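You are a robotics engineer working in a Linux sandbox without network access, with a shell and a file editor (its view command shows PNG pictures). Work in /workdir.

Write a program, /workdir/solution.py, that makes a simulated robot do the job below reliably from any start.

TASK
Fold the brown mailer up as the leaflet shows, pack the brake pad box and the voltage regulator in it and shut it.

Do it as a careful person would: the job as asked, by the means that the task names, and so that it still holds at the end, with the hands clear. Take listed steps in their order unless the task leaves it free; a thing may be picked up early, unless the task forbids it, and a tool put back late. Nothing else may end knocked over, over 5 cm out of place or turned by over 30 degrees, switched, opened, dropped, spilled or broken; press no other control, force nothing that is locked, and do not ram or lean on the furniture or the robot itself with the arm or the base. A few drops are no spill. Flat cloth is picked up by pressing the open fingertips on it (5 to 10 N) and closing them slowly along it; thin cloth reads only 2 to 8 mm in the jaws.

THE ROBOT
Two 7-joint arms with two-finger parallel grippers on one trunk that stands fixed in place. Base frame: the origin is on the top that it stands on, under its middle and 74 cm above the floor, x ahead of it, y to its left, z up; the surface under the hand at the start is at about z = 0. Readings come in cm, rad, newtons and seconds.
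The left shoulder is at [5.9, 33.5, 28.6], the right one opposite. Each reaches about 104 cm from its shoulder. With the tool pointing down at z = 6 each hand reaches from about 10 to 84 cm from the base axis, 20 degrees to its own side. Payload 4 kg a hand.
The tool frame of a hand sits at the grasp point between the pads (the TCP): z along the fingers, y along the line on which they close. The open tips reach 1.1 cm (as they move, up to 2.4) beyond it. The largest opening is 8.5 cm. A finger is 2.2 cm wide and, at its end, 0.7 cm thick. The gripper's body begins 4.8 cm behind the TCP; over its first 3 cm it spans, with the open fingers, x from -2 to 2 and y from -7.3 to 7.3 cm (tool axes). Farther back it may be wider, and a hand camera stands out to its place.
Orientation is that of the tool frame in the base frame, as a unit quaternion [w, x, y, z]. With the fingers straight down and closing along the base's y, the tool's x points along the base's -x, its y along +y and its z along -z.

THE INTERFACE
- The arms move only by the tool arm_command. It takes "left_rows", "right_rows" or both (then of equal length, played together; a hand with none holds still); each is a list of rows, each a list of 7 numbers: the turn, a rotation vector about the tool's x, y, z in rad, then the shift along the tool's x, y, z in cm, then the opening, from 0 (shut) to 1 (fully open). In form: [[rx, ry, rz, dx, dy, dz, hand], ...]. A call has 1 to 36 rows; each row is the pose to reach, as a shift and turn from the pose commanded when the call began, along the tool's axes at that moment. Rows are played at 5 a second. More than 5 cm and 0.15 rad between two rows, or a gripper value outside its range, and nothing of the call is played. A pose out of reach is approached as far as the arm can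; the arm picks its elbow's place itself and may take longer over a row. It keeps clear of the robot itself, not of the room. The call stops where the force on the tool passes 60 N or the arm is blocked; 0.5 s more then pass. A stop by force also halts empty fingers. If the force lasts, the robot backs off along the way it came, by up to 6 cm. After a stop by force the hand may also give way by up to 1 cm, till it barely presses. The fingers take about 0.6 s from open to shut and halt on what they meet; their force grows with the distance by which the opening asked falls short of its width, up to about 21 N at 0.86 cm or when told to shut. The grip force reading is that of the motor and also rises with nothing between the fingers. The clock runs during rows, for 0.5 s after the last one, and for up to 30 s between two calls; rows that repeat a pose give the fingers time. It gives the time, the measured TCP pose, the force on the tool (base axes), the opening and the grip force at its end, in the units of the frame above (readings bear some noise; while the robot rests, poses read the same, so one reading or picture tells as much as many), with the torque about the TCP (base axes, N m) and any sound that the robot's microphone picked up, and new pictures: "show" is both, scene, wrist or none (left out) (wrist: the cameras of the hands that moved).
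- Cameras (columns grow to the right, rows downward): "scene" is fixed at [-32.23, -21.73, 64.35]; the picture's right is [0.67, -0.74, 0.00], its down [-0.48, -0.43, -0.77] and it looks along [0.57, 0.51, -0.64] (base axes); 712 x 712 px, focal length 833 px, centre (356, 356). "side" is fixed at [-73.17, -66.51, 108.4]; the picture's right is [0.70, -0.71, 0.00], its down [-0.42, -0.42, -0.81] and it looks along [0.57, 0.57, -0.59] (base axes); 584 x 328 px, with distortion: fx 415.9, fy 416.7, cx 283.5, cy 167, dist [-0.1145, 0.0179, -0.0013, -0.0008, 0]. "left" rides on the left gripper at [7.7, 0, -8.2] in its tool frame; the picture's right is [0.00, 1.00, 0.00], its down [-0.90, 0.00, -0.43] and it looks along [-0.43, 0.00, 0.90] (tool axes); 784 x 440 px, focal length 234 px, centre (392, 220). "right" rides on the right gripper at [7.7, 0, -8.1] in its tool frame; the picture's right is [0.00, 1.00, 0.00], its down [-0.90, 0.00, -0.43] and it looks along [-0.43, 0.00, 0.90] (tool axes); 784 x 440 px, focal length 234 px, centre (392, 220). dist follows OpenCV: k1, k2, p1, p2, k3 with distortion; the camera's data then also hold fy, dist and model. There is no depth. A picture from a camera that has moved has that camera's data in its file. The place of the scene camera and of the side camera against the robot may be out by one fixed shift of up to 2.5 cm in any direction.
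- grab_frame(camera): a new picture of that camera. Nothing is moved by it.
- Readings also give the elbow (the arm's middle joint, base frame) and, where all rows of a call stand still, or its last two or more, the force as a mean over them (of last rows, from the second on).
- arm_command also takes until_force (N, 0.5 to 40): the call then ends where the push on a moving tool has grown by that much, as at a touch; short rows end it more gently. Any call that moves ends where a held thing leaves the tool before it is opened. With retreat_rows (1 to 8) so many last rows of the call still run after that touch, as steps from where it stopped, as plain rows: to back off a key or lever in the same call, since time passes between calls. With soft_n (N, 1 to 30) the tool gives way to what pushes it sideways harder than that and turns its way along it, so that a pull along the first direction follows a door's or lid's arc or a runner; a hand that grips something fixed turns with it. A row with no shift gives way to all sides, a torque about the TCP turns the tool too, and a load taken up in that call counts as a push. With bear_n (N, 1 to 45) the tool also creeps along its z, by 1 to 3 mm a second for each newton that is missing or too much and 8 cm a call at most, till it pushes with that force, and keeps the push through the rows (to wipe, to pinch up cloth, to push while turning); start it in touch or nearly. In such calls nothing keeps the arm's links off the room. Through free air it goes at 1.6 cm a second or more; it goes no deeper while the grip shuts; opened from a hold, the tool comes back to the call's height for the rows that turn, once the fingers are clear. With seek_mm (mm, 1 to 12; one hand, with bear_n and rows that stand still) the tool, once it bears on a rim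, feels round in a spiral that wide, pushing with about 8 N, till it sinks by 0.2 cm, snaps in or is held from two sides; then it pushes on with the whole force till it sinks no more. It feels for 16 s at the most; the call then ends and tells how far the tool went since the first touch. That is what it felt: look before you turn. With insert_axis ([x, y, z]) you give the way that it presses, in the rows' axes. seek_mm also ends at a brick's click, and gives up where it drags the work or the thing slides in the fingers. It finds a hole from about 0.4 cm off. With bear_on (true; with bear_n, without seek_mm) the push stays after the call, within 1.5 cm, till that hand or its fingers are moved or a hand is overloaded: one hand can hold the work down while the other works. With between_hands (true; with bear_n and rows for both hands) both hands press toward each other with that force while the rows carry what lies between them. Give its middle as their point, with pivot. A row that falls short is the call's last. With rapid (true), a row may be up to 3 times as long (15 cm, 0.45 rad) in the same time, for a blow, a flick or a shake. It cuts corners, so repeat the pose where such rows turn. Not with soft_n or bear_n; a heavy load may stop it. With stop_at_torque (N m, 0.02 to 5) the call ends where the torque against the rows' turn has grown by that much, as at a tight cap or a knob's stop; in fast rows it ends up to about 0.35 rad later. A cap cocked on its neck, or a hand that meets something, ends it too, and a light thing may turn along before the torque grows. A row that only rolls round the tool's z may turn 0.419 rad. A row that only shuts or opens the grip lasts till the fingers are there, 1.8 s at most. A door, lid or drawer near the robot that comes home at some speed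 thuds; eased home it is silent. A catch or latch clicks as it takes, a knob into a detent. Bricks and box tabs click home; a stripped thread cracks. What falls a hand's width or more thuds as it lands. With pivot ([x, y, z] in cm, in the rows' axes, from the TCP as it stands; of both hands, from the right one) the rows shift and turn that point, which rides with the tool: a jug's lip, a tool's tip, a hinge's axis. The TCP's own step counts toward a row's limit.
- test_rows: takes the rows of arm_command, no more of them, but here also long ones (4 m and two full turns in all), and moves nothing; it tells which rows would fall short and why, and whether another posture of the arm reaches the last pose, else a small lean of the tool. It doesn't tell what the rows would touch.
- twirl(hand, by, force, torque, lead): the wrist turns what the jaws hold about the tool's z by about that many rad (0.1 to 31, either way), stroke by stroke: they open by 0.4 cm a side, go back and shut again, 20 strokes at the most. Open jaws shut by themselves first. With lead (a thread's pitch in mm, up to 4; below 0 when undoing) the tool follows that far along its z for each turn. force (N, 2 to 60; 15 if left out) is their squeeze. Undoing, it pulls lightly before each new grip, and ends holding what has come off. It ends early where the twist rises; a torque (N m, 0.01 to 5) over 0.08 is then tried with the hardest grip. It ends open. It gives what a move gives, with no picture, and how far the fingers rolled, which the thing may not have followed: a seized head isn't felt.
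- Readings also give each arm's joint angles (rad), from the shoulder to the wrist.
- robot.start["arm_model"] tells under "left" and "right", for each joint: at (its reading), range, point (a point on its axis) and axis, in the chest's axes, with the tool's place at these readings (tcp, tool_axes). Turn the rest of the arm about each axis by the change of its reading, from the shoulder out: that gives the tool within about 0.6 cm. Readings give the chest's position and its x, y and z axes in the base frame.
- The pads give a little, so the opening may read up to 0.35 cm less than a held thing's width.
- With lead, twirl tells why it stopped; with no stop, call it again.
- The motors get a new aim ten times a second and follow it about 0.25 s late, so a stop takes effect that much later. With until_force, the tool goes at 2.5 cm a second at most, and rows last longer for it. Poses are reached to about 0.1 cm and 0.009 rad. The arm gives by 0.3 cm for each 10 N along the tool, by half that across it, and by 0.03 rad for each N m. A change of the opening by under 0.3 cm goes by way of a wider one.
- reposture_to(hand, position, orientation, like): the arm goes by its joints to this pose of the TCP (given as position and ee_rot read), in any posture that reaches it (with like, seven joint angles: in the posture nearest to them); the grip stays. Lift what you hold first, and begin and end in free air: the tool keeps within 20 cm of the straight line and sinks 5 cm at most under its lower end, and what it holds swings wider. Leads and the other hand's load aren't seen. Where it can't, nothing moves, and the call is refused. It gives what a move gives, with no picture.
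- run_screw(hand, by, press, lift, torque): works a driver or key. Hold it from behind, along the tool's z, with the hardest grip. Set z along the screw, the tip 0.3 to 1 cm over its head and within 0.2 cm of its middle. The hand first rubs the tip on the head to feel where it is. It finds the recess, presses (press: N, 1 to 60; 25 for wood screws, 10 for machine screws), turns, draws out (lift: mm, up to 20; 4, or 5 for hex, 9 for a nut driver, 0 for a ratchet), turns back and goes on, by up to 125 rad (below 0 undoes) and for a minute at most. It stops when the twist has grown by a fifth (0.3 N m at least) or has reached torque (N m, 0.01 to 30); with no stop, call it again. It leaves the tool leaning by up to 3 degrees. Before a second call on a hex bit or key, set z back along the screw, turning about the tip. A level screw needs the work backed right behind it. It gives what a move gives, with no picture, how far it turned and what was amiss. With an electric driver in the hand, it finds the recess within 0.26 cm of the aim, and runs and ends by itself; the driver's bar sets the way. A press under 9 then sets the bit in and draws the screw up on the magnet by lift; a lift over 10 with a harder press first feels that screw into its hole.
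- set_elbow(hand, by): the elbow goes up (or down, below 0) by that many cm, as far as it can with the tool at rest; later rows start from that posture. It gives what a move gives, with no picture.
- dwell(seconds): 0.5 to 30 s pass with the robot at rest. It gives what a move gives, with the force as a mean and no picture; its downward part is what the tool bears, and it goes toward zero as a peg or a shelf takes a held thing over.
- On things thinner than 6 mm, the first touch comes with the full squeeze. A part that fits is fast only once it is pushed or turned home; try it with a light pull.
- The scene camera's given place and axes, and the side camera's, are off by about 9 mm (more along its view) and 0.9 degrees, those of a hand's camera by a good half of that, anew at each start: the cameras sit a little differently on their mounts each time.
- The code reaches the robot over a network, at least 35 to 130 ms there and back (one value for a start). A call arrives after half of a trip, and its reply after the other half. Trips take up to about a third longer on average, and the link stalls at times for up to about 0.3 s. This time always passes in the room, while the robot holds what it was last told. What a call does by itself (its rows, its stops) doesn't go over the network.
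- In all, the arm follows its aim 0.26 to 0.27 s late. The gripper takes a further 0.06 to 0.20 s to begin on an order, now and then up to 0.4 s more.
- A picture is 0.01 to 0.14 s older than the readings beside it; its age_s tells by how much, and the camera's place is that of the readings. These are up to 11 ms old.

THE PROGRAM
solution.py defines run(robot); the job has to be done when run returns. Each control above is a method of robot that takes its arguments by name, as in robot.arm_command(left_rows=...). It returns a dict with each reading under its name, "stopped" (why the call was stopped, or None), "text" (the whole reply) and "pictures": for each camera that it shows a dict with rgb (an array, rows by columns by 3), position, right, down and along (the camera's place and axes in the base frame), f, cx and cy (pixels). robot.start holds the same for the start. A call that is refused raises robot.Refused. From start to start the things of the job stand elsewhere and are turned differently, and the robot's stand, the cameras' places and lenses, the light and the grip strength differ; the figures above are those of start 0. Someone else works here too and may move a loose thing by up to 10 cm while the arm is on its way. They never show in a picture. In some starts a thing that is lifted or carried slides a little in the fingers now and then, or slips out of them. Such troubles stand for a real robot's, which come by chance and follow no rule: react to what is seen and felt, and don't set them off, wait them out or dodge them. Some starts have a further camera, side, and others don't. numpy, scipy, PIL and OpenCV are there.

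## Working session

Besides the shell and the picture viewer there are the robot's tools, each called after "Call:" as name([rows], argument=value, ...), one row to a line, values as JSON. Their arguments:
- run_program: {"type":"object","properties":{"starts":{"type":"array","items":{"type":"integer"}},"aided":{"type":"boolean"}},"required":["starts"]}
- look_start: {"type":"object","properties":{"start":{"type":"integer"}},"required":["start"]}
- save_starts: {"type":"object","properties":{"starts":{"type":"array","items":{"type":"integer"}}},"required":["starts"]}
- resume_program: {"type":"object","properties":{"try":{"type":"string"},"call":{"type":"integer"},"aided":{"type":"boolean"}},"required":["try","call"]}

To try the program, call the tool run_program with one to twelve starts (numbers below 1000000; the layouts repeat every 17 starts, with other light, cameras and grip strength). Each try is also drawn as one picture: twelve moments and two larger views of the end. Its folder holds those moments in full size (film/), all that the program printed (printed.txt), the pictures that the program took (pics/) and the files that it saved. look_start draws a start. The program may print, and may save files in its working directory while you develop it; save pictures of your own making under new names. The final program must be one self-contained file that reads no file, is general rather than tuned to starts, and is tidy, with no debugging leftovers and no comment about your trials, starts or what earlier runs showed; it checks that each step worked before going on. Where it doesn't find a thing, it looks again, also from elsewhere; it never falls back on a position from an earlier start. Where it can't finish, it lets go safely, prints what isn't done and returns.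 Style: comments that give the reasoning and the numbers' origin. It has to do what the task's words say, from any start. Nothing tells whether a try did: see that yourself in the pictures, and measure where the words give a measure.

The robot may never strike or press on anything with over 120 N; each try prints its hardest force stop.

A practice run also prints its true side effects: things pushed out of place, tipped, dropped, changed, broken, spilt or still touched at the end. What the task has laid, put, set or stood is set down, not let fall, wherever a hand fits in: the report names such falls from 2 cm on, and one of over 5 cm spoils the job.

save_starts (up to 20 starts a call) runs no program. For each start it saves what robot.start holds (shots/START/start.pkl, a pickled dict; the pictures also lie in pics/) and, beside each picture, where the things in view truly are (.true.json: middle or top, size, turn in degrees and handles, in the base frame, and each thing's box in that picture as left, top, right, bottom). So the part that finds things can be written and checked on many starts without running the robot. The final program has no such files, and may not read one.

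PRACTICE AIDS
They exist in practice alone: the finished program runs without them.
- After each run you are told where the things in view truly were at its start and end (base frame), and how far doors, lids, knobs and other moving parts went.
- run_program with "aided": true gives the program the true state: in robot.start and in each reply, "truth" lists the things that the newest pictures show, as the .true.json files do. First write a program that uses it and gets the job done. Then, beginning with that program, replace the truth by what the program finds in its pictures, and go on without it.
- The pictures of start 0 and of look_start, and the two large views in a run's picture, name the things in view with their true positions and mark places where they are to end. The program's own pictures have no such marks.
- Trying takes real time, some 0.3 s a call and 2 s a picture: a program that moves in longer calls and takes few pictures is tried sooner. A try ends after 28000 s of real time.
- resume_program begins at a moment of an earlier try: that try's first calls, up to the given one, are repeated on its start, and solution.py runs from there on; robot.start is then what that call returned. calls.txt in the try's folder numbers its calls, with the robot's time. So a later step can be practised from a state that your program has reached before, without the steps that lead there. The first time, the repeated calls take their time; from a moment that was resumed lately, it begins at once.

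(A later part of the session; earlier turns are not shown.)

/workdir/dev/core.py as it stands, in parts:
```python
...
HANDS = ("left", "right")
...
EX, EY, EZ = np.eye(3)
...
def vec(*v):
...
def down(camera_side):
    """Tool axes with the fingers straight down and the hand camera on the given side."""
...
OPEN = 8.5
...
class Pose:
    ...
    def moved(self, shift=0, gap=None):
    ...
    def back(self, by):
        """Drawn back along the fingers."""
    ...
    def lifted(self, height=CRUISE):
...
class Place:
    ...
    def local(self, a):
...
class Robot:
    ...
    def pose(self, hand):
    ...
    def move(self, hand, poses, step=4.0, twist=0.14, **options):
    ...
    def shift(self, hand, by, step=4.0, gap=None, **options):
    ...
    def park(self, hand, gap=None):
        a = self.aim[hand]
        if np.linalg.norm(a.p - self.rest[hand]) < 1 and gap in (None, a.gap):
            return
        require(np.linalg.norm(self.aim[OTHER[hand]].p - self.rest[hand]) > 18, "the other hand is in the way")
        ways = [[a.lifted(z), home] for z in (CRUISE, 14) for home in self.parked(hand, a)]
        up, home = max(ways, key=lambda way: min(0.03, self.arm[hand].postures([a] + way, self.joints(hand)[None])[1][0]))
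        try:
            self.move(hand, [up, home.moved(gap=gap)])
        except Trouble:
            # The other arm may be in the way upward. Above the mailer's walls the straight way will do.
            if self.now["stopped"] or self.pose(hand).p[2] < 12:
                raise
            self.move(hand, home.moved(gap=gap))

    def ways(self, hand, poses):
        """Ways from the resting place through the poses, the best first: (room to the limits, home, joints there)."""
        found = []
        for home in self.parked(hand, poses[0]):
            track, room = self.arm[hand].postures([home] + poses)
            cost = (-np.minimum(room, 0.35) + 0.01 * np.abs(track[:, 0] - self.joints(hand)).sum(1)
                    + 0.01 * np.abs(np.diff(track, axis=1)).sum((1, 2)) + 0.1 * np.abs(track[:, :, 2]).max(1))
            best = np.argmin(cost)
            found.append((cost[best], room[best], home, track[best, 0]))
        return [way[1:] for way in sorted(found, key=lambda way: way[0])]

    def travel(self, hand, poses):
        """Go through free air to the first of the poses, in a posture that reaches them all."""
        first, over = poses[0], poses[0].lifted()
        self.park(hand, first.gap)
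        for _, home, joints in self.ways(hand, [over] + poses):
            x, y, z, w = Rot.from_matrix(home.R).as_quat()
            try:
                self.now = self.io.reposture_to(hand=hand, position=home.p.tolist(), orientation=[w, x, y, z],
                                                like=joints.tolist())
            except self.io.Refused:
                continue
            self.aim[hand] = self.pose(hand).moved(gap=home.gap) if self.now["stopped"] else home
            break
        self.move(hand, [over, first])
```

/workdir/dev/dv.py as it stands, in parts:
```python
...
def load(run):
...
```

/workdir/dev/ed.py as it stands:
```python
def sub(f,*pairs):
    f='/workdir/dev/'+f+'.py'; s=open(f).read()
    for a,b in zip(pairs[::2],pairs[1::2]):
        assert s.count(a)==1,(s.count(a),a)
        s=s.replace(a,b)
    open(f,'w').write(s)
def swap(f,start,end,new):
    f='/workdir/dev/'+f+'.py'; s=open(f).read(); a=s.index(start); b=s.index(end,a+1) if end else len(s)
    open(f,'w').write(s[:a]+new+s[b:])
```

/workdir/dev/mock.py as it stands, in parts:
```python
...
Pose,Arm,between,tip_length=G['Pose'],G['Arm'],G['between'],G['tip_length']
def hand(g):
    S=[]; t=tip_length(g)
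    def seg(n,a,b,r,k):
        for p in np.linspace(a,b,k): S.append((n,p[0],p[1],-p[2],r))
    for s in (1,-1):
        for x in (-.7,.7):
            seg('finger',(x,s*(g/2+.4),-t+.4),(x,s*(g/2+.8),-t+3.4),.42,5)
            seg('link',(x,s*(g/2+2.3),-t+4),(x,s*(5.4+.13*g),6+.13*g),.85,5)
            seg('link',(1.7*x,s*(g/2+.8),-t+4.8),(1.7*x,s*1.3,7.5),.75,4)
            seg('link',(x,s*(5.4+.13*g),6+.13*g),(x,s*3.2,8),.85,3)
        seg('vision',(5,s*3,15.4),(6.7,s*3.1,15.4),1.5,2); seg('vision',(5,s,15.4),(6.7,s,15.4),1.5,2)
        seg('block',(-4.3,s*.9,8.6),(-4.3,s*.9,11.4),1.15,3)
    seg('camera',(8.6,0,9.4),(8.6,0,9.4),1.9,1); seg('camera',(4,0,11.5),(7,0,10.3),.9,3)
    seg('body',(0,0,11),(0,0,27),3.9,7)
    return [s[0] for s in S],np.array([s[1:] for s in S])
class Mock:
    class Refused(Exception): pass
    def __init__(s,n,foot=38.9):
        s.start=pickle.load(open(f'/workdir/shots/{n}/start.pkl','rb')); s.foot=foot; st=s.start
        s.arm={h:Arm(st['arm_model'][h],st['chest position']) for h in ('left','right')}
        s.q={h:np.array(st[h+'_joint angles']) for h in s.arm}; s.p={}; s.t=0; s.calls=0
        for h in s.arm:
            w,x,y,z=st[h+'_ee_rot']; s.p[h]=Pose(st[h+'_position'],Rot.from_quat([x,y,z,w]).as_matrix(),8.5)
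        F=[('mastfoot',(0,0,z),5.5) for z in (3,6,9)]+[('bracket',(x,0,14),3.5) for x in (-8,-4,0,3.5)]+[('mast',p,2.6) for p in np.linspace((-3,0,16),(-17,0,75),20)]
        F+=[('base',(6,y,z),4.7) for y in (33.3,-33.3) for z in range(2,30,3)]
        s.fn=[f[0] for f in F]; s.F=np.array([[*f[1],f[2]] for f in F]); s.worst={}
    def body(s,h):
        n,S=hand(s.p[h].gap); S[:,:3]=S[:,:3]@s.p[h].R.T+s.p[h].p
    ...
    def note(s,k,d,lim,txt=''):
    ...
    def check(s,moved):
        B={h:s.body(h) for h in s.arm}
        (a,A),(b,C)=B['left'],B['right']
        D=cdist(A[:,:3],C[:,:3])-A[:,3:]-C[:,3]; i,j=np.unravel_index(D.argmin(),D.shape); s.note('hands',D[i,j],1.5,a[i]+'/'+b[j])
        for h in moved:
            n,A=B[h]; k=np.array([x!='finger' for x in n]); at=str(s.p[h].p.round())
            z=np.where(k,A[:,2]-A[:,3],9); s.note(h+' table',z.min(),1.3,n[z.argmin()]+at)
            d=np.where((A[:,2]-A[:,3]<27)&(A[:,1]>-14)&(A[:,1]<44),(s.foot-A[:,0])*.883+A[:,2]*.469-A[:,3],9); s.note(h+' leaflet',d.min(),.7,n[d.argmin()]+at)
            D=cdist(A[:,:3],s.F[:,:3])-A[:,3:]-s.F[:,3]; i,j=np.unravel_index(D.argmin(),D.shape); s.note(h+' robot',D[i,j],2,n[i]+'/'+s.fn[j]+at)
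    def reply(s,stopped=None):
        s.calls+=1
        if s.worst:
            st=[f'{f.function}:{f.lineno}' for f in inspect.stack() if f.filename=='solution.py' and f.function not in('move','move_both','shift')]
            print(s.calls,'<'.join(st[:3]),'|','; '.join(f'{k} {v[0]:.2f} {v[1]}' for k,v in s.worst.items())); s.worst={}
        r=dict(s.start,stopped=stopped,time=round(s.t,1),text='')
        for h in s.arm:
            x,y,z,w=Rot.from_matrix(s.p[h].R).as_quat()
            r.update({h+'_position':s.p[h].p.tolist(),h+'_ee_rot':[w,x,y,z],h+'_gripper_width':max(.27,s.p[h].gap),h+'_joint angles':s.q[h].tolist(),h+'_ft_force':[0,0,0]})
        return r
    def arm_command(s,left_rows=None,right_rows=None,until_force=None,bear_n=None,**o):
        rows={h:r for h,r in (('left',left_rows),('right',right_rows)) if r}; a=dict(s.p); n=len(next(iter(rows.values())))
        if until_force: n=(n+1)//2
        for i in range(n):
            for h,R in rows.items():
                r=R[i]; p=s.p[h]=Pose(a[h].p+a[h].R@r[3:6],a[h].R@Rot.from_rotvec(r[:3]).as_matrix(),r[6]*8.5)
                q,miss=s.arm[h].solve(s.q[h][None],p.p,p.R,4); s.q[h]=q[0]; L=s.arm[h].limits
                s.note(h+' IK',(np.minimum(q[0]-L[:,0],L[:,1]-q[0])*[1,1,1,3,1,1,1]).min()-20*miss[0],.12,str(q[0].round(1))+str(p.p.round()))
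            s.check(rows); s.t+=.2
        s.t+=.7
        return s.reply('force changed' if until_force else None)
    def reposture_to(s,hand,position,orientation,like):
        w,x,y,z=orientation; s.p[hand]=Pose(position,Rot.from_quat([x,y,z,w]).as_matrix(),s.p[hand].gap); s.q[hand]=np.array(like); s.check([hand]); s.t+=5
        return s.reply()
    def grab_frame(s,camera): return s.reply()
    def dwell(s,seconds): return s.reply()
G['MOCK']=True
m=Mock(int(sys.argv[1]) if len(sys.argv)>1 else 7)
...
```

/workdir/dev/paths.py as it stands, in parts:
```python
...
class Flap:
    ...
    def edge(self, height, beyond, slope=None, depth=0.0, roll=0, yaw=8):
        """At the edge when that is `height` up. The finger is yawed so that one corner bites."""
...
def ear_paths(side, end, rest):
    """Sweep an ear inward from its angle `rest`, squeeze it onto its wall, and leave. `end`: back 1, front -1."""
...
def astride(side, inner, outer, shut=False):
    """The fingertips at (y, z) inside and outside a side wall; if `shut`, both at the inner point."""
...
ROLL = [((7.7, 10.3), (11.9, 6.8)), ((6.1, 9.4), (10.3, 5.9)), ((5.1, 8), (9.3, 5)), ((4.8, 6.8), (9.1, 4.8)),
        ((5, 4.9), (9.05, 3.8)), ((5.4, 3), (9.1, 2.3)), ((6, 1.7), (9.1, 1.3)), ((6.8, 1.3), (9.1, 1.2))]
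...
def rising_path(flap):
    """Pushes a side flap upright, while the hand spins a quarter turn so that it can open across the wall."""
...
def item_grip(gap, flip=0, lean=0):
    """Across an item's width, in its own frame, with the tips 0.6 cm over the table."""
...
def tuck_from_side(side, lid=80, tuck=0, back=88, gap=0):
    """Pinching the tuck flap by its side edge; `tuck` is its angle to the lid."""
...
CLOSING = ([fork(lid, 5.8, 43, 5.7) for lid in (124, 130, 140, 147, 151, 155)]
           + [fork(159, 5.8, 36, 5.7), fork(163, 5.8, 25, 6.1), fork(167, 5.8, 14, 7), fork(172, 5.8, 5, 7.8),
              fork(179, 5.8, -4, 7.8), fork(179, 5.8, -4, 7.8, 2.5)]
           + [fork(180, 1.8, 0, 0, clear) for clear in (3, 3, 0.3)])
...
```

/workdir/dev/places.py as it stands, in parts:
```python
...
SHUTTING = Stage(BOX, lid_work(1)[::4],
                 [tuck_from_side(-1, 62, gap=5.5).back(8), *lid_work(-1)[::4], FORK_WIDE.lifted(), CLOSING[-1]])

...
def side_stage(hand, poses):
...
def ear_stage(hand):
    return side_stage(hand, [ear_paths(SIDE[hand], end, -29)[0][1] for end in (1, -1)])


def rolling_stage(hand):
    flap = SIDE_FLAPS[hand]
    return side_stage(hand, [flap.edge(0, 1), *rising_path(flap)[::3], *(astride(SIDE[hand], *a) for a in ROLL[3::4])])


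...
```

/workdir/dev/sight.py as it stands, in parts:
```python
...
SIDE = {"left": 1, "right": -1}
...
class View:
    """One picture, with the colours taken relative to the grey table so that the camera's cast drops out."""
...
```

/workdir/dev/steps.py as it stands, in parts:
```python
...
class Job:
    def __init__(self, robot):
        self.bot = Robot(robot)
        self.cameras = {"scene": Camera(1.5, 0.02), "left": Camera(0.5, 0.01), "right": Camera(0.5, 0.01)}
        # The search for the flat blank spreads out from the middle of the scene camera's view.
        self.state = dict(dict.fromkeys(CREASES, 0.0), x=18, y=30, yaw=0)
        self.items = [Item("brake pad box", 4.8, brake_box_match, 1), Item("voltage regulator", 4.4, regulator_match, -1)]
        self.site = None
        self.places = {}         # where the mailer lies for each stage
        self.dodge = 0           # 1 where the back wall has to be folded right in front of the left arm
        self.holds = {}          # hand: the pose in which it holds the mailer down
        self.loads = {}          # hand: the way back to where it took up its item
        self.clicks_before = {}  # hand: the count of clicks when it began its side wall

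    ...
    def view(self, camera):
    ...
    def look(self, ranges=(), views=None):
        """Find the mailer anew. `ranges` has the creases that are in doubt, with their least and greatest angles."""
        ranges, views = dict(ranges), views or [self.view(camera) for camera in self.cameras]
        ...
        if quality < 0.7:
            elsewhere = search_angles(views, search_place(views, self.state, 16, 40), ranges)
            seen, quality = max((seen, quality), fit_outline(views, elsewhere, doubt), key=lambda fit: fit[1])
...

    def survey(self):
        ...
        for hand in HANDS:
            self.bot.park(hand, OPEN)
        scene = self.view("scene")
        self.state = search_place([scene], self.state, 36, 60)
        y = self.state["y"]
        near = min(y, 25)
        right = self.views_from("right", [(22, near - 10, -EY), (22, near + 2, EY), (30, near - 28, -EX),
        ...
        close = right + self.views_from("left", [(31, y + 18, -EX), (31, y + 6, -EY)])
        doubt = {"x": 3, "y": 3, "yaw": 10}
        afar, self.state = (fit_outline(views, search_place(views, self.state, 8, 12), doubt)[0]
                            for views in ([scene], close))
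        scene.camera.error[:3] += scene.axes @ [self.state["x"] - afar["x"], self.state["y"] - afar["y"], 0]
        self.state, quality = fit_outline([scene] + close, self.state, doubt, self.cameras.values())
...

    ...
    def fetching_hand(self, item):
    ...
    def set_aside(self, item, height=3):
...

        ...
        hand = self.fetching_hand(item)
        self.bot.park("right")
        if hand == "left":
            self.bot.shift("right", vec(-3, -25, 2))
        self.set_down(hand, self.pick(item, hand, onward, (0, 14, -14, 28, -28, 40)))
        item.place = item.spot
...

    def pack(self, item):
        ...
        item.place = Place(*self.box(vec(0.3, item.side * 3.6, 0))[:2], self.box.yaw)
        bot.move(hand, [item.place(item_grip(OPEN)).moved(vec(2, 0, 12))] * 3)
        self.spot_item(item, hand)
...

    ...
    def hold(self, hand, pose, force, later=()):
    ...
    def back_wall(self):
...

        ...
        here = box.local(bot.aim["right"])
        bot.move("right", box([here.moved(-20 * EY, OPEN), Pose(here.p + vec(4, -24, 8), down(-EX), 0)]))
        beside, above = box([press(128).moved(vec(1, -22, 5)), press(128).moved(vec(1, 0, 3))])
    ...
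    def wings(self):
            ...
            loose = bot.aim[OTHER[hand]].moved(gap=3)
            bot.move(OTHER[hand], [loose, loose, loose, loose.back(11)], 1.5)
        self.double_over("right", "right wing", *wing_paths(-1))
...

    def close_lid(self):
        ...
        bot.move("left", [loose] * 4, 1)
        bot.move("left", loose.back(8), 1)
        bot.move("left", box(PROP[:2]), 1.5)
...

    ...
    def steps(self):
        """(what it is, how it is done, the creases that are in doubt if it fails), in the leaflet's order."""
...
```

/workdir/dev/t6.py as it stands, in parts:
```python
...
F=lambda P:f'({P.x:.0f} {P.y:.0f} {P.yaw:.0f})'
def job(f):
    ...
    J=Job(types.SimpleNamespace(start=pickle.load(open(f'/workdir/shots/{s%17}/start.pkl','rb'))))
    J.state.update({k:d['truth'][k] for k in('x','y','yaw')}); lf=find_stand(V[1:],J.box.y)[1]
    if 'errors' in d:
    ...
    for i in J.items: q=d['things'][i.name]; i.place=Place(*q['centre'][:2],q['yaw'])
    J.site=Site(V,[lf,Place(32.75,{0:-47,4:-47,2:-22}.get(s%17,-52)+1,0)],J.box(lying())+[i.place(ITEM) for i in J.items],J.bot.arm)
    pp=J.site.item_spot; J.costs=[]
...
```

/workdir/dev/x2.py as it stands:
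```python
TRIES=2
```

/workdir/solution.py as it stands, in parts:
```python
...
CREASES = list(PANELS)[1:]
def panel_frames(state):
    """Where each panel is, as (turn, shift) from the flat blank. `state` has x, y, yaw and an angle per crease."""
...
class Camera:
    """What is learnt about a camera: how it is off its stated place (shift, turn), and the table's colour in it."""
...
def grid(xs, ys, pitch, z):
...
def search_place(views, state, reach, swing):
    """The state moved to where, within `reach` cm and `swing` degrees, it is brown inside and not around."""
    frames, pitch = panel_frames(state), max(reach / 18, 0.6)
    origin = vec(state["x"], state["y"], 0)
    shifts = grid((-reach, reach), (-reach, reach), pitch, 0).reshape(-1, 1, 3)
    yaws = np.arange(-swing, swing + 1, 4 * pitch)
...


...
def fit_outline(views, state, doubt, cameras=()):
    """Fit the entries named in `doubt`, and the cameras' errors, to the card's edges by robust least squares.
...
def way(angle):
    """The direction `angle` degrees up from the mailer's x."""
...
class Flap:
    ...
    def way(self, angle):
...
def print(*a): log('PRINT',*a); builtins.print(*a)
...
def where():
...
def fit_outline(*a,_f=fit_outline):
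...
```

```bash
cd /workdir/dev && cat > /tmp/e.py <<'E'
from ed import *
sub('steps',
'''        self.cameras = {"scene": Camera(1.5, 0.02), "left": Camera(0.5, 0.01), "right": Camera(0.5, 0.01)}
        # The search for the flat blank spreads out from the middle of the scene camera's view.
        self.state = dict(dict.fromkeys(CREASES, 0.0), x=18, y=30, yaw=0)
''','',
'''        self.site = None
''','''        self.site = None
        self.cameras = {}
        self.state = {}          # the mailer's x, y and yaw, and the angle of each crease
''',
'''        scene = self.view("scene")
        self.state = search_place([scene], self.state, 36, 60)
        y = self.state["y"]
''','''        self.cameras = {"scene": Camera(1.5, 0.02), "left": Camera(0.5, 0.01), "right": Camera(0.5, 0.01)}
        # The rough search keeps to the table before the robot, as the furniture around it is brown too.
        flat = dict(dict.fromkeys(CREASES, 0.0), x=16, y=30, yaw=0)
        self.state = search_place([self.view(camera) for camera in self.cameras], flat, (14, 36), 60)
        y = self.state["y"]
''',
'''        doubt = {"x": 3, "y": 3, "yaw": 10}
        afar, self.state = (fit_outline(views, search_place(views, self.state, 8, 12), doubt)[0]
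                            for views in ([scene], close))
''','''        scene, doubt = self.view("scene"), {"x": 3, "y": 3, "yaw": 10}
        self.state = fit_outline(close, search_place(close, search_place(close, flat, (14, 36), 60), (3, 3), 8), doubt)[0]
        afar = fit_outline([scene], search_place([scene], self.state, (6, 6), 3), doubt)[0]
''',
"search_place(views, self.state, 16, 40)","search_place(views, self.state, (16, 16), 40)",
"Pose(here.p + vec(4, -24, 8), down(-EX), 0)","Pose(here.p + vec(4, -24, 8), hold(0).R, 0)")
sub('sight','''"""The state moved to where, within `reach` cm and `swing` degrees, it is brown inside and not around."""
    frames, pitch = panel_frames(state), max(reach / 18, 0.6)''','''"""The state moved to where, within `reach` (x, y) and `swing` degrees, it is brown inside and not around."""
    frames, pitch = panel_frames(state), max(max(reach) / 18, 0.6)''',
"grid((-reach, reach), (-reach, reach), pitch, 0).reshape(-1, 1, 3)","grid(*((-r, r) for r in reach), pitch, 0).reshape(-1, 1, 3)")
swap('core','''        try:
            self.move(hand, [up, home.moved(gap=gap)])''','    def ways(','''        try:
            self.move(hand, [up, home.moved(gap=gap)])
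        except Trouble:
            # A joint may be at its end, or the other arm in the way. Above the mailer's walls the arm can swing.
            if self.now["stopped"] or self.pose(hand).p[2] < 12 or not self.take_posture(hand, [home]):
                raise
            self.shift(hand, 0, gap=gap)

''')
swap('core','    def travel(',None,'''    def take_posture(self, hand, poses):
        """Swing to the resting place, into a posture that goes on through the poses. False if that is refused."""
        for _, home, joints in self.ways(hand, poses):
            x, y, z, w = Rot.from_matrix(home.R).as_quat()
            with suppress(self.io.Refused):
                self.now = self.io.reposture_to(hand=hand, position=home.p.tolist(), orientation=[w, x, y, z],
                                                like=joints.tolist())
                self.aim[hand] = (self.pose(hand) if self.now["stopped"] else home).moved(gap=self.aim[hand].gap)
                return True
        return False

    def travel(self, hand, poses):
        """Go through free air to the first of the poses, in a posture that reaches them all."""
        first, over = poses[0], poses[0].lifted()
        self.park(hand, first.gap)
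        self.take_posture(hand, [over] + poses)
        self.move(hand, [over, first])
''')
E
PYTHONPATH=. python3 /tmp/e.py
python3 - <<'E'
s=open('/workdir/dev/mock.py').read()
a=s.index('def hand(g)'); b=s.index("G['MOCK']=True")
body=s[a:b]
body=body.replace("def __init__(s,n,foot=38.9):","def __init__(s,n,stands=()):").replace("s.foot=foot;","s.stands=stands;")
body=body.replace("            d=np.where((A[:,2]-A[:,3]<27)&(A[:,1]>-14)&(A[:,1]<44),(s.foot-A[:,0])*.883+A[:,2]*.469-A[:,3],9); s.note(h+' leaflet',d.min(),.7,n[d.argmin()]+at)\n",
"""            for S in s.stands:
                x,y,z=S.local(A[:,:3]).T; d=np.max([z*.469-(x-.5)*.883,abs(y)-21,z-27],0)-A[:,3]; s.note(h+' stand',d.min(),.5,n[d.argmin()]+at)
            d=66-A[:,0]-A[:,3]; s.note(h+' wall',d.min(),1,n[d.argmin()]+at)
""")
body=body.replace("f.filename=='solution.py' and f.function not in('move','move_both','shift')","f.filename in('steps.py','core.py') and f.function not in('move','move_both','shift','play')")
body=body.replace("max(.27,s.p[h].gap)","max(s.held.get(h,.27),s.p[h].gap)").replace("s.worst={}\n    def body","s.worst={}; s.held={}\n    def body")
body=body.replace("        if until_force: n=(n+1)//2\n","").replace("return s.reply('force changed' if until_force else None)","return s.reply()")
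open('/workdir/dev/mock.py','w').write('''"""Offline dry run: python3 mock.py RUN : IK room and clearances."""
__name__='x'; exec(open('/workdir/dev/t6.py').read()); import inspect
'''+body+'''
f=sorted(glob.glob(f'/workdir/runs/{sys.argv[1]}/survey*.pkl'))[-1]; n,J=job(f)
m=Mock(n%17,J.stands); J.bot.io=m; J.bot.now=m.reply()
print(F(J.box),{k:F(v) for k,v in J.places.items()},*[F(i.place)+J.fetching_hand(i)[0]+F(i.spot)+i.hand[0] for i in J.items])
def require(*a): pass
Job.view=Job.look=lambda *a:None
def spot(self,item,hand): m.held={hand:item.width}
Job.spot_item=spot; Job.seat=lambda *a:0
for h in HANDS: J.bot.park(h)
for name,step,_ in J.steps()[1:]:
    print('--',name); m.held={}; step()
print('calls',m.calls,'time',round(m.t))
''')
E
sed -i 's/    J.site=Site(V,\[lf,Place(32.75,{0:-47,4:-47,2:-22}.get(s%17,-52)+1,0)\],/    J.stands=[lf,Place(32.75,{0:-47,4:-47,2:-22}.get(s%17,-52)+1,0)]; J.site=Site(V,J.stands,/' t6.py
time python3 mock.py 056_start19 2>&1 | cut -c1-210 | grep -v catch_edge
```

```text
Traceback (most recent call last):
  File "/workdir/dev/mock.py", line 73, in <module>
    f=sorted(glob.glob(f'/workdir/runs/{sys.argv[1]}/survey*.pkl'))[-1]; n,J=job(f)
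                                                                             ~~~^^^
  File "<string>", line 13, in job
  File "sight.py", line 251, in fit_outline
    outlines = [view.outline(panel_frames(unpack(numbers))) for view in views]
                             ~~~~~~~~~~~~^^^^^^^^^^^^^^^^^
  File "sight.py", line 73, in panel_frames
    turned = R @ turn(panel.axis, state[name])
                                  ~~~~~^^^^^^
KeyError: 'front wall'
real	0m2.210s
user	0m2.318s
sys	0m0.076s
```

```bash
cd /workdir/dev && sed -i "s/    J.state.update({k:d\['truth'\]/    J.state=dict.fromkeys(CREASES,0.); J.state.update({k:d['truth']/" t6.py; time python3 mock.py 056_start19 2>&1 | cut -c1-210 | grep -v catch_edge
```

```text
(16 54 5) {'lifting': '(20 36 55)', 'doubling': '(31 34 0)', 'front': '(35 30 5)', 'right ears': '(32 34 -10)', 'left ears': '(30 34 0)', 'left wall': '(30 34 0)', 'right wall': '(30 34 0)', 'shutting': '(24 30
-- set the brake pad box aside
-- set the voltage regulator aside
13 set_aside:243 | right IK -3.13 [ 0.1 -0.1 -0.4  1.8 -3.1 -1.4 -0.4][ 30. -18.  34.]
23 park:319<set_aside:246 | right IK -3.04 [ 0.2 -0.1 -0.3  1.8 -3.1 -1.4 -0.4][ 30. -18.  34.]
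-- fold up the back wall
26 travel:353<approach:299<drag_to:350 | right IK -7.69 [ 1.2  1.3  0.   0.  -0.3  1.4 -2.7][29. 50. 24.]
50 lift_edge:412<<genexpr>:428<raise_flap:428 | hands 1.48 finger/finger
59 lift_edge:412<<genexpr>:428<raise_flap:428 | hands 1.47 finger/finger
68 lift_edge:412<<genexpr>:428<raise_flap:428 | hands 1.36 finger/finger
86 lift_edge:412<<genexpr>:428<raise_flap:428 | hands 1.35 finger/finger
95 lift_edge:412<<genexpr>:428<raise_flap:428 | hands 1.40 finger/finger
97 raise_flap:432<catch_tuck:441<back_wall:487 | hands 1.09 camera/link
117 travel:353<back_wall:512 | right stand 0.46 body[36. 10. 12.]
125 back_wall:517 | right stand 0.49 camera[35. 32.  8.]
126 back_wall:519 | right stand 0.46 body[36. 10. 12.]
-- fold up the front wall
142 travel:353<approach:299<hold:319 | left IK 0.01 [-0.1  0.1  0.1  2.  -0.   1.1 -3. ][37. 38. 24.]
206 front_wall:536 | hands 0.87 link/link
207 front_wall:538 | hands -1.59 link/link
208 front_wall:539 | hands -1.59 link/link
209 front_wall:540 | hands -1.15 vision/link
210 park:319<front_wall:543 | hands -0.49 forearm/forearm
-- fold in the right front ear
212 park:319<release:326<slide_to:372 | left IK 0.06 [ 0.3  0.1  0.5  2.  -0.   1.1 -3. ][37. 38. 24.]
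231 double_over:549<ear:561 | hands 1.22 vision/camera
232 double_over:551<ear:561 | hands 1.22 vision/camera
-- fold in the right back ear
238 double_over:548<ear:561 | right stand -0.77 body[39. 19.  3.]; right table 1.11 link[40. 20.  3.]
242 park:319<ear:562 | right IK 0.05 [ 1.2  0.4  0.3  1.3  3.  -1.4 -2.4][33.  7. 32.]
-- fold in the left front ear
245 park:319<travel:351<approach:299 | right IK 0.07 [ 1.2  0.4  0.4  1.3  3.  -1.5 -2.4][33.  7. 32.]
263 double_over:548<ear:561 | left table 1.11 link[20. 48.  3.]
-- fold in the left back ear
272 double_over:548<ear:561 | left table 1.11 link[40. 48.  3.]
-- roll over the left side wall
279 travel:353<approach:299<raise_flap:422 | left IK 0.06 [-0.3  0.2  0.6  1.9  3.  -1.1 -0.8][33. 58. 24.]
335 raise_flap:434<side_wall:576 | left table 1.21 link[34. 54.  2.]
345 park:319<side_wall:594 | left IK 0.05 [ 0.   0.2  0.8  2.   3.  -1.   0.6][32. 51. 21.]
-- roll over the right side wall
411 raise_flap:434<side_wall:576 | right stand -3.07 forearm[34. 15.  2.]; right table 1.21 link[34. 15.  2.]
412 side_wall:577 | right stand -0.66 body[33. 15.  2.]
-- pack the brake pad box
-- pack the voltage regulator
447 travel:353<approach:299<slide_to:373 | right robot 1.59 link/base[18. 28. 11.]
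448 approach:304<slide_to:373<pack:259 | right robot 1.59 link/base[18. 28. 11.]
449 pinch:338<slide_to:374<pack:259 | right robot 1.58 link/base[18. 28.  7.]
464 pack:279 | left IK -2.38 [ 0.3  0.1  0.1  2.3 -0.   0.7 -3.1][30. 27. 15.]
465 park:319<pack:281 | left IK -1.23 [ 0.5  0.1  0.3  2.4 -0.1  0.7 -3.1][30. 27. 15.]
-- shut the lid
472 let_go:343<slide_to:377<shut:655 | right robot 1.64 link/base[18. 28.  7.]
473 park:319<let_go:344<slide_to:377 | right robot 1.64 link/base[18. 28. 16.]
481 park:319<travel:351<approach:299 | left IK 0.06 [-0.4  0.3  0.7  1.5 -0.2  1.4 -3. ][34. 65. 32.]
483 travel:353<approach:299<wings:617 | left IK -0.30 [-1.   1.  -0.2  1.4  2.6 -2.  -0.6][35. 48. 25.]
490 wings:624<shut:656 | right IK -0.93 [ 0.5  1.1 -0.2  2.5  0.8 -1.8  0.4][28. 11. 20.]
491 double_over:548<wings:625<shut:656 | right IK -0.63 [ 0.5  1.2 -0.3  2.5  0.8 -1.8  0.4][28. 11. 19.]
494 park:319<wings:626<shut:656 | right IK 0.05 [ 0.5  1.  -0.5  2.5  0.4 -1.4  0.3][26. 15. 17.]
505 close_lid:642<shut:657 | hands 1.24 link/link
506 close_lid:644<shut:657 | hands 1.28 link/link; right robot 0.40 body/base[22. 30.  9.]
512 park:319<close_lid:649<shut:657 | left IK 0.03 [-0.6  0.3  0.4  1.5  3.  -1.4  1.2][34. 65. 32.]
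519 park:319<travel:351<views_from:57 | left IK 0.03 [-0.5  0.3  0.4  1.5  3.  -1.4  1.2][34. 65. 32.]
calls 523 time 1425
real	0m30.809s
user	0m30.418s
sys	0m0.237s
```

```bash
cd /workdir/dev && python3 mock.py 053_start28 2>&1 | cut -c1-210 | grep -v catch_edge; python3 t11.py 056_start19; cat t11.py
```

```text
(14 16 25) {'lifting': '(11 18 0)', 'doubling': '(28 18 0)', 'front': '(28 18 0)', 'right ears': '(28 18 0)', 'left ears': '(28 18 0)', 'left wall': '(28 18 0)', 'right wall': '(28 18 0)', 'shutting': '(24 19 0
-- set the brake pad box aside
-- set the voltage regulator aside
-- fold up the back wall
50 lift_edge:412<<genexpr>:428<raise_flap:428 | hands 0.10 link/block
59 lift_edge:412<<genexpr>:428<raise_flap:428 | hands 0.10 link/block
68 lift_edge:412<<genexpr>:428<raise_flap:428 | hands -0.47 link/block
77 lift_edge:412<<genexpr>:428<raise_flap:428 | hands 0.39 link/block
86 lift_edge:412<<genexpr>:428<raise_flap:428 | hands -0.76 link/block
95 lift_edge:412<<genexpr>:428<raise_flap:428 | hands -0.19 link/block
97 raise_flap:432<catch_tuck:441<back_wall:487 | hands -0.62 link/block
98 catch_tuck:444<back_wall:487 | hands -0.74 link/block
99 catch_tuck:446<back_wall:487 | hands -0.31 link/block
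121 back_wall:516 | left IK 0.11 [ 1.  -0.1 -0.1  2.5  0.3  0.6  0.2][21. 18. 17.]
122 back_wall:516 | left IK 0.11 [ 1.  -0.1 -0.1  2.5  0.4  0.6  0.2][22. 18. 17.]
123 back_wall:516 | left IK 0.11 [ 1.  -0.1 -0.1  2.5  0.4  0.6  0.2][22. 18. 17.]
124 back_wall:516 | left IK 0.10 [ 1.  -0.  -0.1  2.5  0.4  0.6  0.2][23. 18. 16.]
-- fold up the front wall
196 front_wall:536 | hands 0.87 link/link
197 front_wall:538 | hands -1.59 link/link
198 front_wall:539 | hands -1.59 link/link
199 front_wall:540 | hands -1.15 vision/link
-- fold in the right front ear
205 double_over:549<ear:561 | hands 1.22 vision/camera
206 double_over:551<ear:561 | hands 1.22 vision/camera
-- fold in the right back ear
212 double_over:548<ear:561 | right stand 0.43 forearm[38.  2.  4.]; right table 1.11 link[38.  4.  3.]
-- fold in the left front ear
229 double_over:548<ear:561 | left table 1.11 link[18. 31.  3.]
-- fold in the left back ear
238 double_over:548<ear:561 | left table 1.11 link[38. 31.  3.]
242 park:319<ear:562 | left IK 0.11 [-1.   0.6 -0.   1.5  2.6 -1.9 -0.5][34. 48. 32.]
-- roll over the left side wall
243 park:319<travel:351<approach:299 | left IK 0.12 [-1.   0.6 -0.1  1.5  2.6 -1.9 -0.6][34. 48. 32.]
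255 lift_edge:412<<genexpr>:428<raise_flap:428 | left IK 0.10 [-0.2  0.6 -0.   2.5  0.1  0.1  1.5][31. 37.  2.]
264 lift_edge:412<<genexpr>:428<raise_flap:428 | left IK 0.10 [-0.2  0.6 -0.   2.5  0.1  0.1  1.5][31. 37.  2.]
273 lift_edge:412<<genexpr>:428<raise_flap:428 | left IK 0.09 [-0.1  0.6 -0.   2.5  0.1  0.1  1.5][31. 36.  2.]
282 lift_edge:412<<genexpr>:428<raise_flap:428 | left IK 0.10 [-0.2  0.6 -0.   2.5  0.1  0.1  1.5][31. 37.  2.]
291 lift_edge:412<<genexpr>:428<raise_flap:428 | left IK 0.09 [-0.1  0.6 -0.   2.5  0.1  0.1  1.4][31. 36.  2.]
300 lift_edge:412<<genexpr>:428<raise_flap:428 | left IK 0.10 [-0.2  0.6 -0.   2.5  0.1  0.1  1.5][31. 36.  2.]
301 raise_flap:434<side_wall:576 | left table 1.21 link[32. 37.  2.]
-- roll over the right side wall
317 bear:311<hold:321<side_wall:568 | left IK 0.12 [ 0.   0.5 -0.2  2.5 -0.5  0.2 -1.3][28. 23.  3.]
318 bear:313<hold:321<side_wall:568 | left IK 0.12 [ 0.   0.5 -0.2  2.5 -0.5  0.2 -1.3][28. 23.  3.]
377 raise_flap:434<side_wall:576 | right table 1.21 link[32. -2.  2.]
-- pack the brake pad box
-- pack the voltage regulator
-- shut the lid
442 park:319<wings:626<shut:656 | right IK 0.10 [ 0.1  1.   0.   2.5  1.5 -1.6  0.2][30. -1. 22.]
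443 close_lid:631<shut:657 | left robot 0.72 camera/base[22. 26. 15.]
450 close_lid:639<shut:657 | left robot 1.18 camera/base[21. 26. 13.]
451 close_lid:640<shut:657 | left robot 1.48 camera/base[21. 27. 13.]
453 close_lid:642<shut:657 | hands 1.24 link/link
454 close_lid:644<shut:657 | hands 1.28 link/link; right robot 1.70 forearm/mast[23. 19.  9.]
460 park:319<close_lid:649<shut:657 | left IK 0.10 [-0.8  0.5  0.   1.4  2.7 -1.9  1.1][34. 48. 32.]
461 park:319<close_lid:649<shut:657 | right IK -0.06 [ 1.3  0.1  0.7  1.7  3.1 -1.3  0.4][ 33. -10.  32.]
462 park:319<travel:351<views_from:57 | right IK -0.66 [ 1.2  0.1  0.5  1.7  3.1 -1.3  0.4][ 33. -10.  32.]
467 park:319<travel:351<views_from:57 | left IK 0.11 [-0.9  0.5  0.   1.4  2.7 -1.9  1.1][34. 48. 32.]
calls 471 time 1291
__name__='x'; exec(open('/workdir/dev/t6.py').read())
ims=[]
for r in sys.argv[1:]:
    f=glob.glob(f'/workdir/runs/{r}/survey*.pkl')[0]; s,J=job(f); S=J.site
    ims.append(np.uint8(np.dstack([S.paint([i.spot(ITEM) for i in J.items]),S.paint(J.places['right wall'](BACK_UP)+J.places['lifting'](lying())),0*S.taken])*120+S.taken[...,None]*130)[::-1,::-1])
d,V=rd(f); ims.append(cv2.resize(V[-2].rgb[...,::-1],(640,360)))
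cv2.imwrite('/tmp/v.png',np.vstack(ims))
```

View /tmp/v.png

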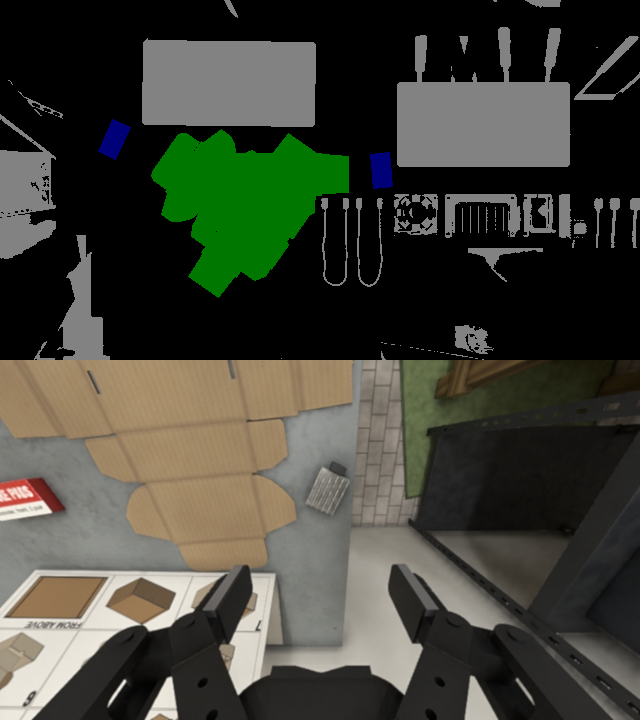

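```bash
cd /workdir/dev && cat > /tmp/e.py <<'E'
from ed import *
sub('places','[ear_paths(SIDE[hand], end, -29)[0][1] for end in (1, -1)]','[pose for end in (1, -1) for pose in ear_paths(SIDE[hand], end, -29)[0][:3]]',
'''    return side_stage(hand, [flap.edge(0, 1), *rising_path(flap)[::3], *(astride(SIDE[hand], *a) for a in ROLL[3::4])])''',
'''    return side_stage(hand, [flap.edge(0, 1), flap.edge(2, 0, 50, roll=20, yaw=0), *rising_path(flap)[::3],
                             *(astride(SIDE[hand], *a) for a in ROLL[3::4])])''',
"FORK_WIDE.lifted(), CLOSING[-1]])","FORK_WIDE.lifted(), *CLOSING[5::9]])")
sub('steps','''        self.bot.park("right")
        if hand == "left":
            self.bot.shift("right", vec(-3, -25, 2))
''','''        if hand == "left":
            self.bot.travel("right", [Pose(self.bot.rest["right"] + vec(-3, -25, 2), down(-EX), OPEN)])
''',
"        bot.move(hand, [item.place(item_grip(OPEN)).moved(vec(2, 0, 12))] * 3)","        bot.move(hand, [loose.back(12).moved(2 * EX, OPEN)] * 3)")
E
PYTHONPATH=. python3 /tmp/e.py; python3 t10.py 056_start19 shutting,27,36,-10 shutting,30,40,-15 shutting,30,36,-20 shutting,28,24,-10 shutting,30,24,0 shutting,30,19,0
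```

```text
lifting | (20 36 55) | cov 0.0 | l 20/6.4 4/8.3 | r 15/2.1
doubling | (31 34 0) | cov 0.0 | l 2/5.9 2/7.2 | r 20/6.3 4/1.4 6/1.7
front | (35 30 5) | cov 0.0 | l 8/5.0 | r 11/1.5 5/13.5
right ears | (32 36 -10) | cov 1.4 | l 7/5.8 9/7.3 | r 13/-0.1 17/-0.1 14/1.9 7/1.8 8/0.3 10/1.5 1/7.5
left ears | (30 36 0) | cov 0.0 | l 15/3.0 18/2.0 19/4.3 20/15.0 20/12.4 20/14.7 6/10.0 | r 7/9.4 2/6.5
left wall | (30 36 0) | cov 0.0 | l 14/8.6 14/4.8 20/8.1 20/11.6 19/15.2 13/12.6 7/10.9 6/10.0 | r 7/9.4 2/6.5
right wall | (33 34 -10) | cov 0.2 | l 8/4.9 9/6.4 | r 20/5.0 16/0.1 8/3.2 14/7.1 18/9.6 20/11.1 10/9.1 2/8.8
shutting | (26 29 -15) | cov 0.2 | l 12/0.9 19/4.3 20/3.3 20/3.0 20/3.1 20/4.6 20/11.0 | r 2/3.2 2/4.5 4/7.9 8/8.0 9/7.1 9/7.2 6/9.1 2/8.3 6/1.5 7/4.9
brake pad box | (26 29 -15) | cov 0.2 | l  | r 16/4.0 14/4.1
voltage regulator | (28 29 -15) | cov 0.0 | l 2/6.2 7/6.2 | r 
shutting | (27 36 -10) | cov 0.0 | l 8/3.9 15/8.5 18/5.9 19/5.4 19/5.5 18/7.3 20/12.7 | r 10/4.1 8/5.0 10/8.8 15/7.1 16/6.6 16/6.7 13/8.5 -5/8.6 0/1.9 0/5.4
shutting | (30 40 -15) | cov 0.0 | l 2/-0.3 9/4.5 12/2.7 13/2.3 13/2.3 12/4.0 17/8.6 | r 12/4.3 10/5.1 13/8.7 18/7.2 19/6.7 19/6.8 16/8.7 -9/12.8 -5/4.9 -5/8.0
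shutting | (30 36 -20) | cov 0.0 | l 4/-2.4 11/1.3 14/-0.3 14/-0.6 15/-0.6 14/0.9 18/5.3 | r 6/6.1 6/6.4 9/5.9 14/7.9 15/7.6 15/7.7 12/6.6 -5/11.9 -2/4.3 -1/7.5
shutting | (28 24 -10) | cov 4.8 | l 16/1.8 20/6.1 20/4.8 20/4.4 20/4.5 20/6.2 17/8.4 | r 5/-0.1 3/1.1 3/4.8 7/5.2 8/4.3 8/4.4 5/4.9 4/11.3 12/4.6 11/7.9
shutting | (30 24 0) | cov 1.2 | l 19/4.6 20/9.1 20/6.7 20/6.4 20/6.4 20/7.9 15/6.8 | r 14/-3.4 12/-3.0 10/1.5 13/-0.4 15/-1.0 15/-0.9 12/1.2 2/13.3 14/7.0 11/10.2
shutting | (30 19 0) | cov 3.2 | l 20/4.5 19/9.0 18/6.6 17/6.4 17/6.3 17/7.9 11/5.3 | r 13/-4.2 12/-4.5 8/0.2 11/-0.4 12/-1.0 12/-0.9 9/1.0 6/11.6 18/10.0 16/12.9
```

```bash
cd /workdir/dev && (python3 mock.py 056_start19 2>&1 | cut -c1-210 | grep -v 'catch_edge\|lift_edge\|hands\|table\|IK 0\.') & cd /workdir/dev; cat > t12.py <<'E'
exec(open('/workdir/dev/vt.py').read())
for f in sorted(sum([glob.glob(f'/workdir/runs/{r}/survey*.pkl') for r in sys.argv[1:]],[])):
    d=pickle.load(open(f,'rb')); V=[]
    for s in d['views']:
        c=Camera(1,1); c.table=s['cam']['table']; V.append(View(dict(s['picture'],rgb=cv2.imdecode(s['picture']['rgb'],1)),c,s['balls']))
    t=d['truth']; close=[v for v in V if v.f<400]; scene=[v for v in V if v.f>400][-1]
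    flat=dict(dict.fromkeys(CREASES,0.),x=16,y=30,yaw=0); doubt = {"x": 3, "y": 3, "yaw": 10}; t0=time.time()
    r=search_place([scene],flat,(14,36),60)
    a=search_place(close, flat, (14, 36), 60); b,q=fit_outline(close, search_place(close, a, (3, 3), 8), doubt)
    c,q2=fit_outline([scene], search_place([scene], b, (6, 6), 3), doubt)
    print(f[14:-15],*[[round(float(s[k]-t[k]),1) for k in('x','y','yaw')] for s in(r,a,b,c)],round(q,2),round(q2,2),round(time.time()-t0))
E
python3 t12.py '050*' '053*' '056*' ; wait
```

```text
(16 54 5) {'lifting': '(20 36 55)', 'doubling': '(31 34 0)', 'front': '(35 30 5)', 'right ears': '(32 36 -10)', 'left ears': '(30 36 0)', 'left wall': '(30 36 0)', 'right wall': '(33 34 -10)', 'shutting': '(26 
-- set the brake pad box aside
-- set the voltage regulator aside
-- fold up the back wall
27 travel:353<approach:298<drag_to:349 | right IK -7.69 [ 1.2  1.3  0.   0.  -0.3  1.4 -2.7][29. 50. 24.]
118 travel:353<back_wall:511 | right stand 0.46 body[36. 10. 12.]
126 back_wall:516 | right stand 0.49 camera[35. 32.  8.]
127 back_wall:518 | right stand 0.46 body[36. 10. 12.]
-- fold up the front wall
-- fold in the right front ear
231 double_over:547<ear:560 | right robot 1.91 forearm/base[21. 28.  4.]
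-- fold in the right back ear
-- fold in the left front ear
-- fold in the left back ear
-- roll over the left side wall
-- roll over the right side wall
-- pack the brake pad box
-- pack the voltage regulator
-- shut the lid
492 travel:353<approach:298<wings:616 | left IK -0.80 [-0.9  1.  -0.2  1.3  2.6 -2.  -0.7][38. 48. 25.]; left stand 0.41 body[39. 44. 12.]
499 wings:623<shut:655 | right IK -2.17 [ 0.5  1.2 -0.3  2.5  0.7 -1.9  0.5][29. 10. 20.]
500 double_over:547<wings:624<shut:655 | right IK -1.86 [ 0.4  1.2 -0.3  2.5  0.8 -1.8  0.5][29. 10. 19.]; right stand -1.35 forearm[30.  9. 12.]
501 double_over:548<wings:624<shut:655 | right stand 0.36 forearm[27. 17. 13.]
503 park:319<wings:625<shut:655 | right IK -0.30 [ 0.5  1.  -0.6  2.5  0.3 -1.4  0.5][28. 14. 17.]
calls 532 time 1446
050_start10 [0.3, 1.7, 2.9] [0.3, -0.3, 2.9] [0.1, 0.5, -0.5] [1.1, 1.8, -0.6] 0.41 0.74 2
050_start12 [0.5, 3.3, 2.9] [0.5, -0.7, 2.9] [-0.1, -0.5, 0.5] [1.1, 3.9, 2.0] 0.35 0.38 2
050_start13 [-0.6, -1.5, 1.9] [-0.6, 0.5, 1.9] [0.3, 0.5, 0.0] [-1.4, -1.3, 1.7] 0.41 0.6 2
050_start14 [0.5, 0.3, -4.2] [0.5, 0.3, -4.2] [0.4, -0.1, -0.1] [-0.3, -0.4, 0.6] 0.43 0.88 2
050_start15 [-0.2, 0.2, -4.1] [-0.2, 0.2, -4.1] [0.0, 0.2, -0.8] [-0.2, -0.3, -1.4] 0.69 0.45 2
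050_start16 [1.8, 0.2, -2.4] [-0.2, 0.2, -2.4] [0.3, 0.2, -1.0] [0.9, -0.3, -0.1] 0.5 0.44 2
050_start17 [0.5, 0.0, -2.8] [0.5, 0.0, -2.8] [0.0, -0.4, -0.1] [0.0, -0.9, -0.3] 0.33 0.76 2
050_start18 [1.8, 5.2, 1.2] [-0.2, -0.8, 1.2] [-0.1, 0.1, 0.2] [2.4, 5.2, 0.3] 0.57 0.38 2
050_start2 [3.8, -1.8, -0.8] [-0.2, 0.2, -0.8] [0.0, 0.0, -0.2] [3.2, -0.5, -0.7] 0.53 0.18 2
050_start25 [2.2, 1.1, 1.6] [0.2, -0.9, 1.6] [-0.1, -0.1, 0.0] [1.8, 1.9, -0.9] 0.7 0.53 2
050_start28 [1.7, -0.2, 3.2] [-0.3, -0.2, 3.2] [0.5, -0.0, -0.0] [1.7, 0.2, 0.0] 0.38 0.37 2
050_start3 [-2.1, 3.5, -1.0] [-0.1, -0.5, -1.0] [0.1, 0.1, 0.5] [-1.7, 2.4, -0.2] 0.77 0.8 2
053_start0 [2.5, 4.0, -2.8] [0.5, 0.0, -2.8] [0.1, -0.1, -0.2] [2.9, 2.4, 2.2] 0.39 0.31 2
053_start2 [3.8, -1.8, -0.8] [-0.2, 0.2, -0.8] [0.0, 0.0, -0.1] [3.2, -0.5, -0.6] 0.5 0.18 2
053_start28 [1.7, -0.2, 3.2] [-0.3, -0.2, 3.2] [0.5, -0.0, -0.2] [1.7, 0.2, 0.0] 0.36 0.36 2
053_start4 [2.3, 1.3, -2.1] [0.3, 1.3, -2.1] [-0.2, -0.3, 0.2] [1.9, 1.0, -0.3] 0.53 0.55 2
056_start19 [1.8, 0.2, -0.8] [-0.2, 0.2, -0.8] [-0.1, -0.1, 1.5] [0.7, 1.2, -0.2] 0.4 0.83 2
056_start2 [3.8, -1.8, -0.8] [-0.2, 0.2, -0.8] [0.0, -0.0, -0.1] [3.2, -0.5, -0.6] 0.53 0.19 2
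056_start22 [0.5, 4.0, 1.2] [0.5, 0.0, 1.2] [-0.5, -0.3, -0.2] [1.8, 4.5, 0.8] 0.48 0.41 2
056_start22 [0.5, 4.0, 1.2] [0.5, 0.0, 1.2] [-0.5, -0.4, -0.0] [1.8, 4.5, 0.9] 0.46 0.41 2
056_start24 [-1.0, 1.4, -3.0] [1.0, 1.4, -3.0] [0.2, -0.2, 0.1] [-1.0, 0.7, 0.5] 0.59 0.32 2
056_start24 [-1.0, 1.4, -3.0] [1.0, 1.4, -3.0] [0.3, -0.2, -0.4] [-0.9, 0.9, 0.7] 0.62 0.36 2
```

```bash
cd /workdir/dev && cat > /tmp/e.py <<'E'
from ed import *
sub('places','[tuck_from_side(-1, 62, gap=5.5).back(8), ','[tuck_from_side(-1, 62, gap=5.5).back(8), tuck_from_side(-1).back(8),\n                  ')
sub('steps','loose.back(11)','loose.back(8)','self.state, (6, 6), 3)','self.state, (8, 8), 3)')
E
PYTHONPATH=. python3 /tmp/e.py; python3 t10.py 056_start19 | tail -3; echo "TRIES=3" > x2.py; ./B x2.py
```

```text
shutting | (26 29 -10) | cov 0.2 | l 14/3.8 20/7.5 20/6.2 20/5.8 20/5.9 20/7.6 20/10.3 | r 5/2.9 2/6.2 4/2.5 5/7.6 9/6.5 11/6.0 11/6.1 8/8.2 1/8.4 7/1.4 7/4.9
brake pad box | (26 29 -10) | cov 0.2 | l  | r 16/4.2 13/4.2
voltage regulator | (28 31 -10) | cov 0.0 | l 2/5.9 7/5.9 | r 
```

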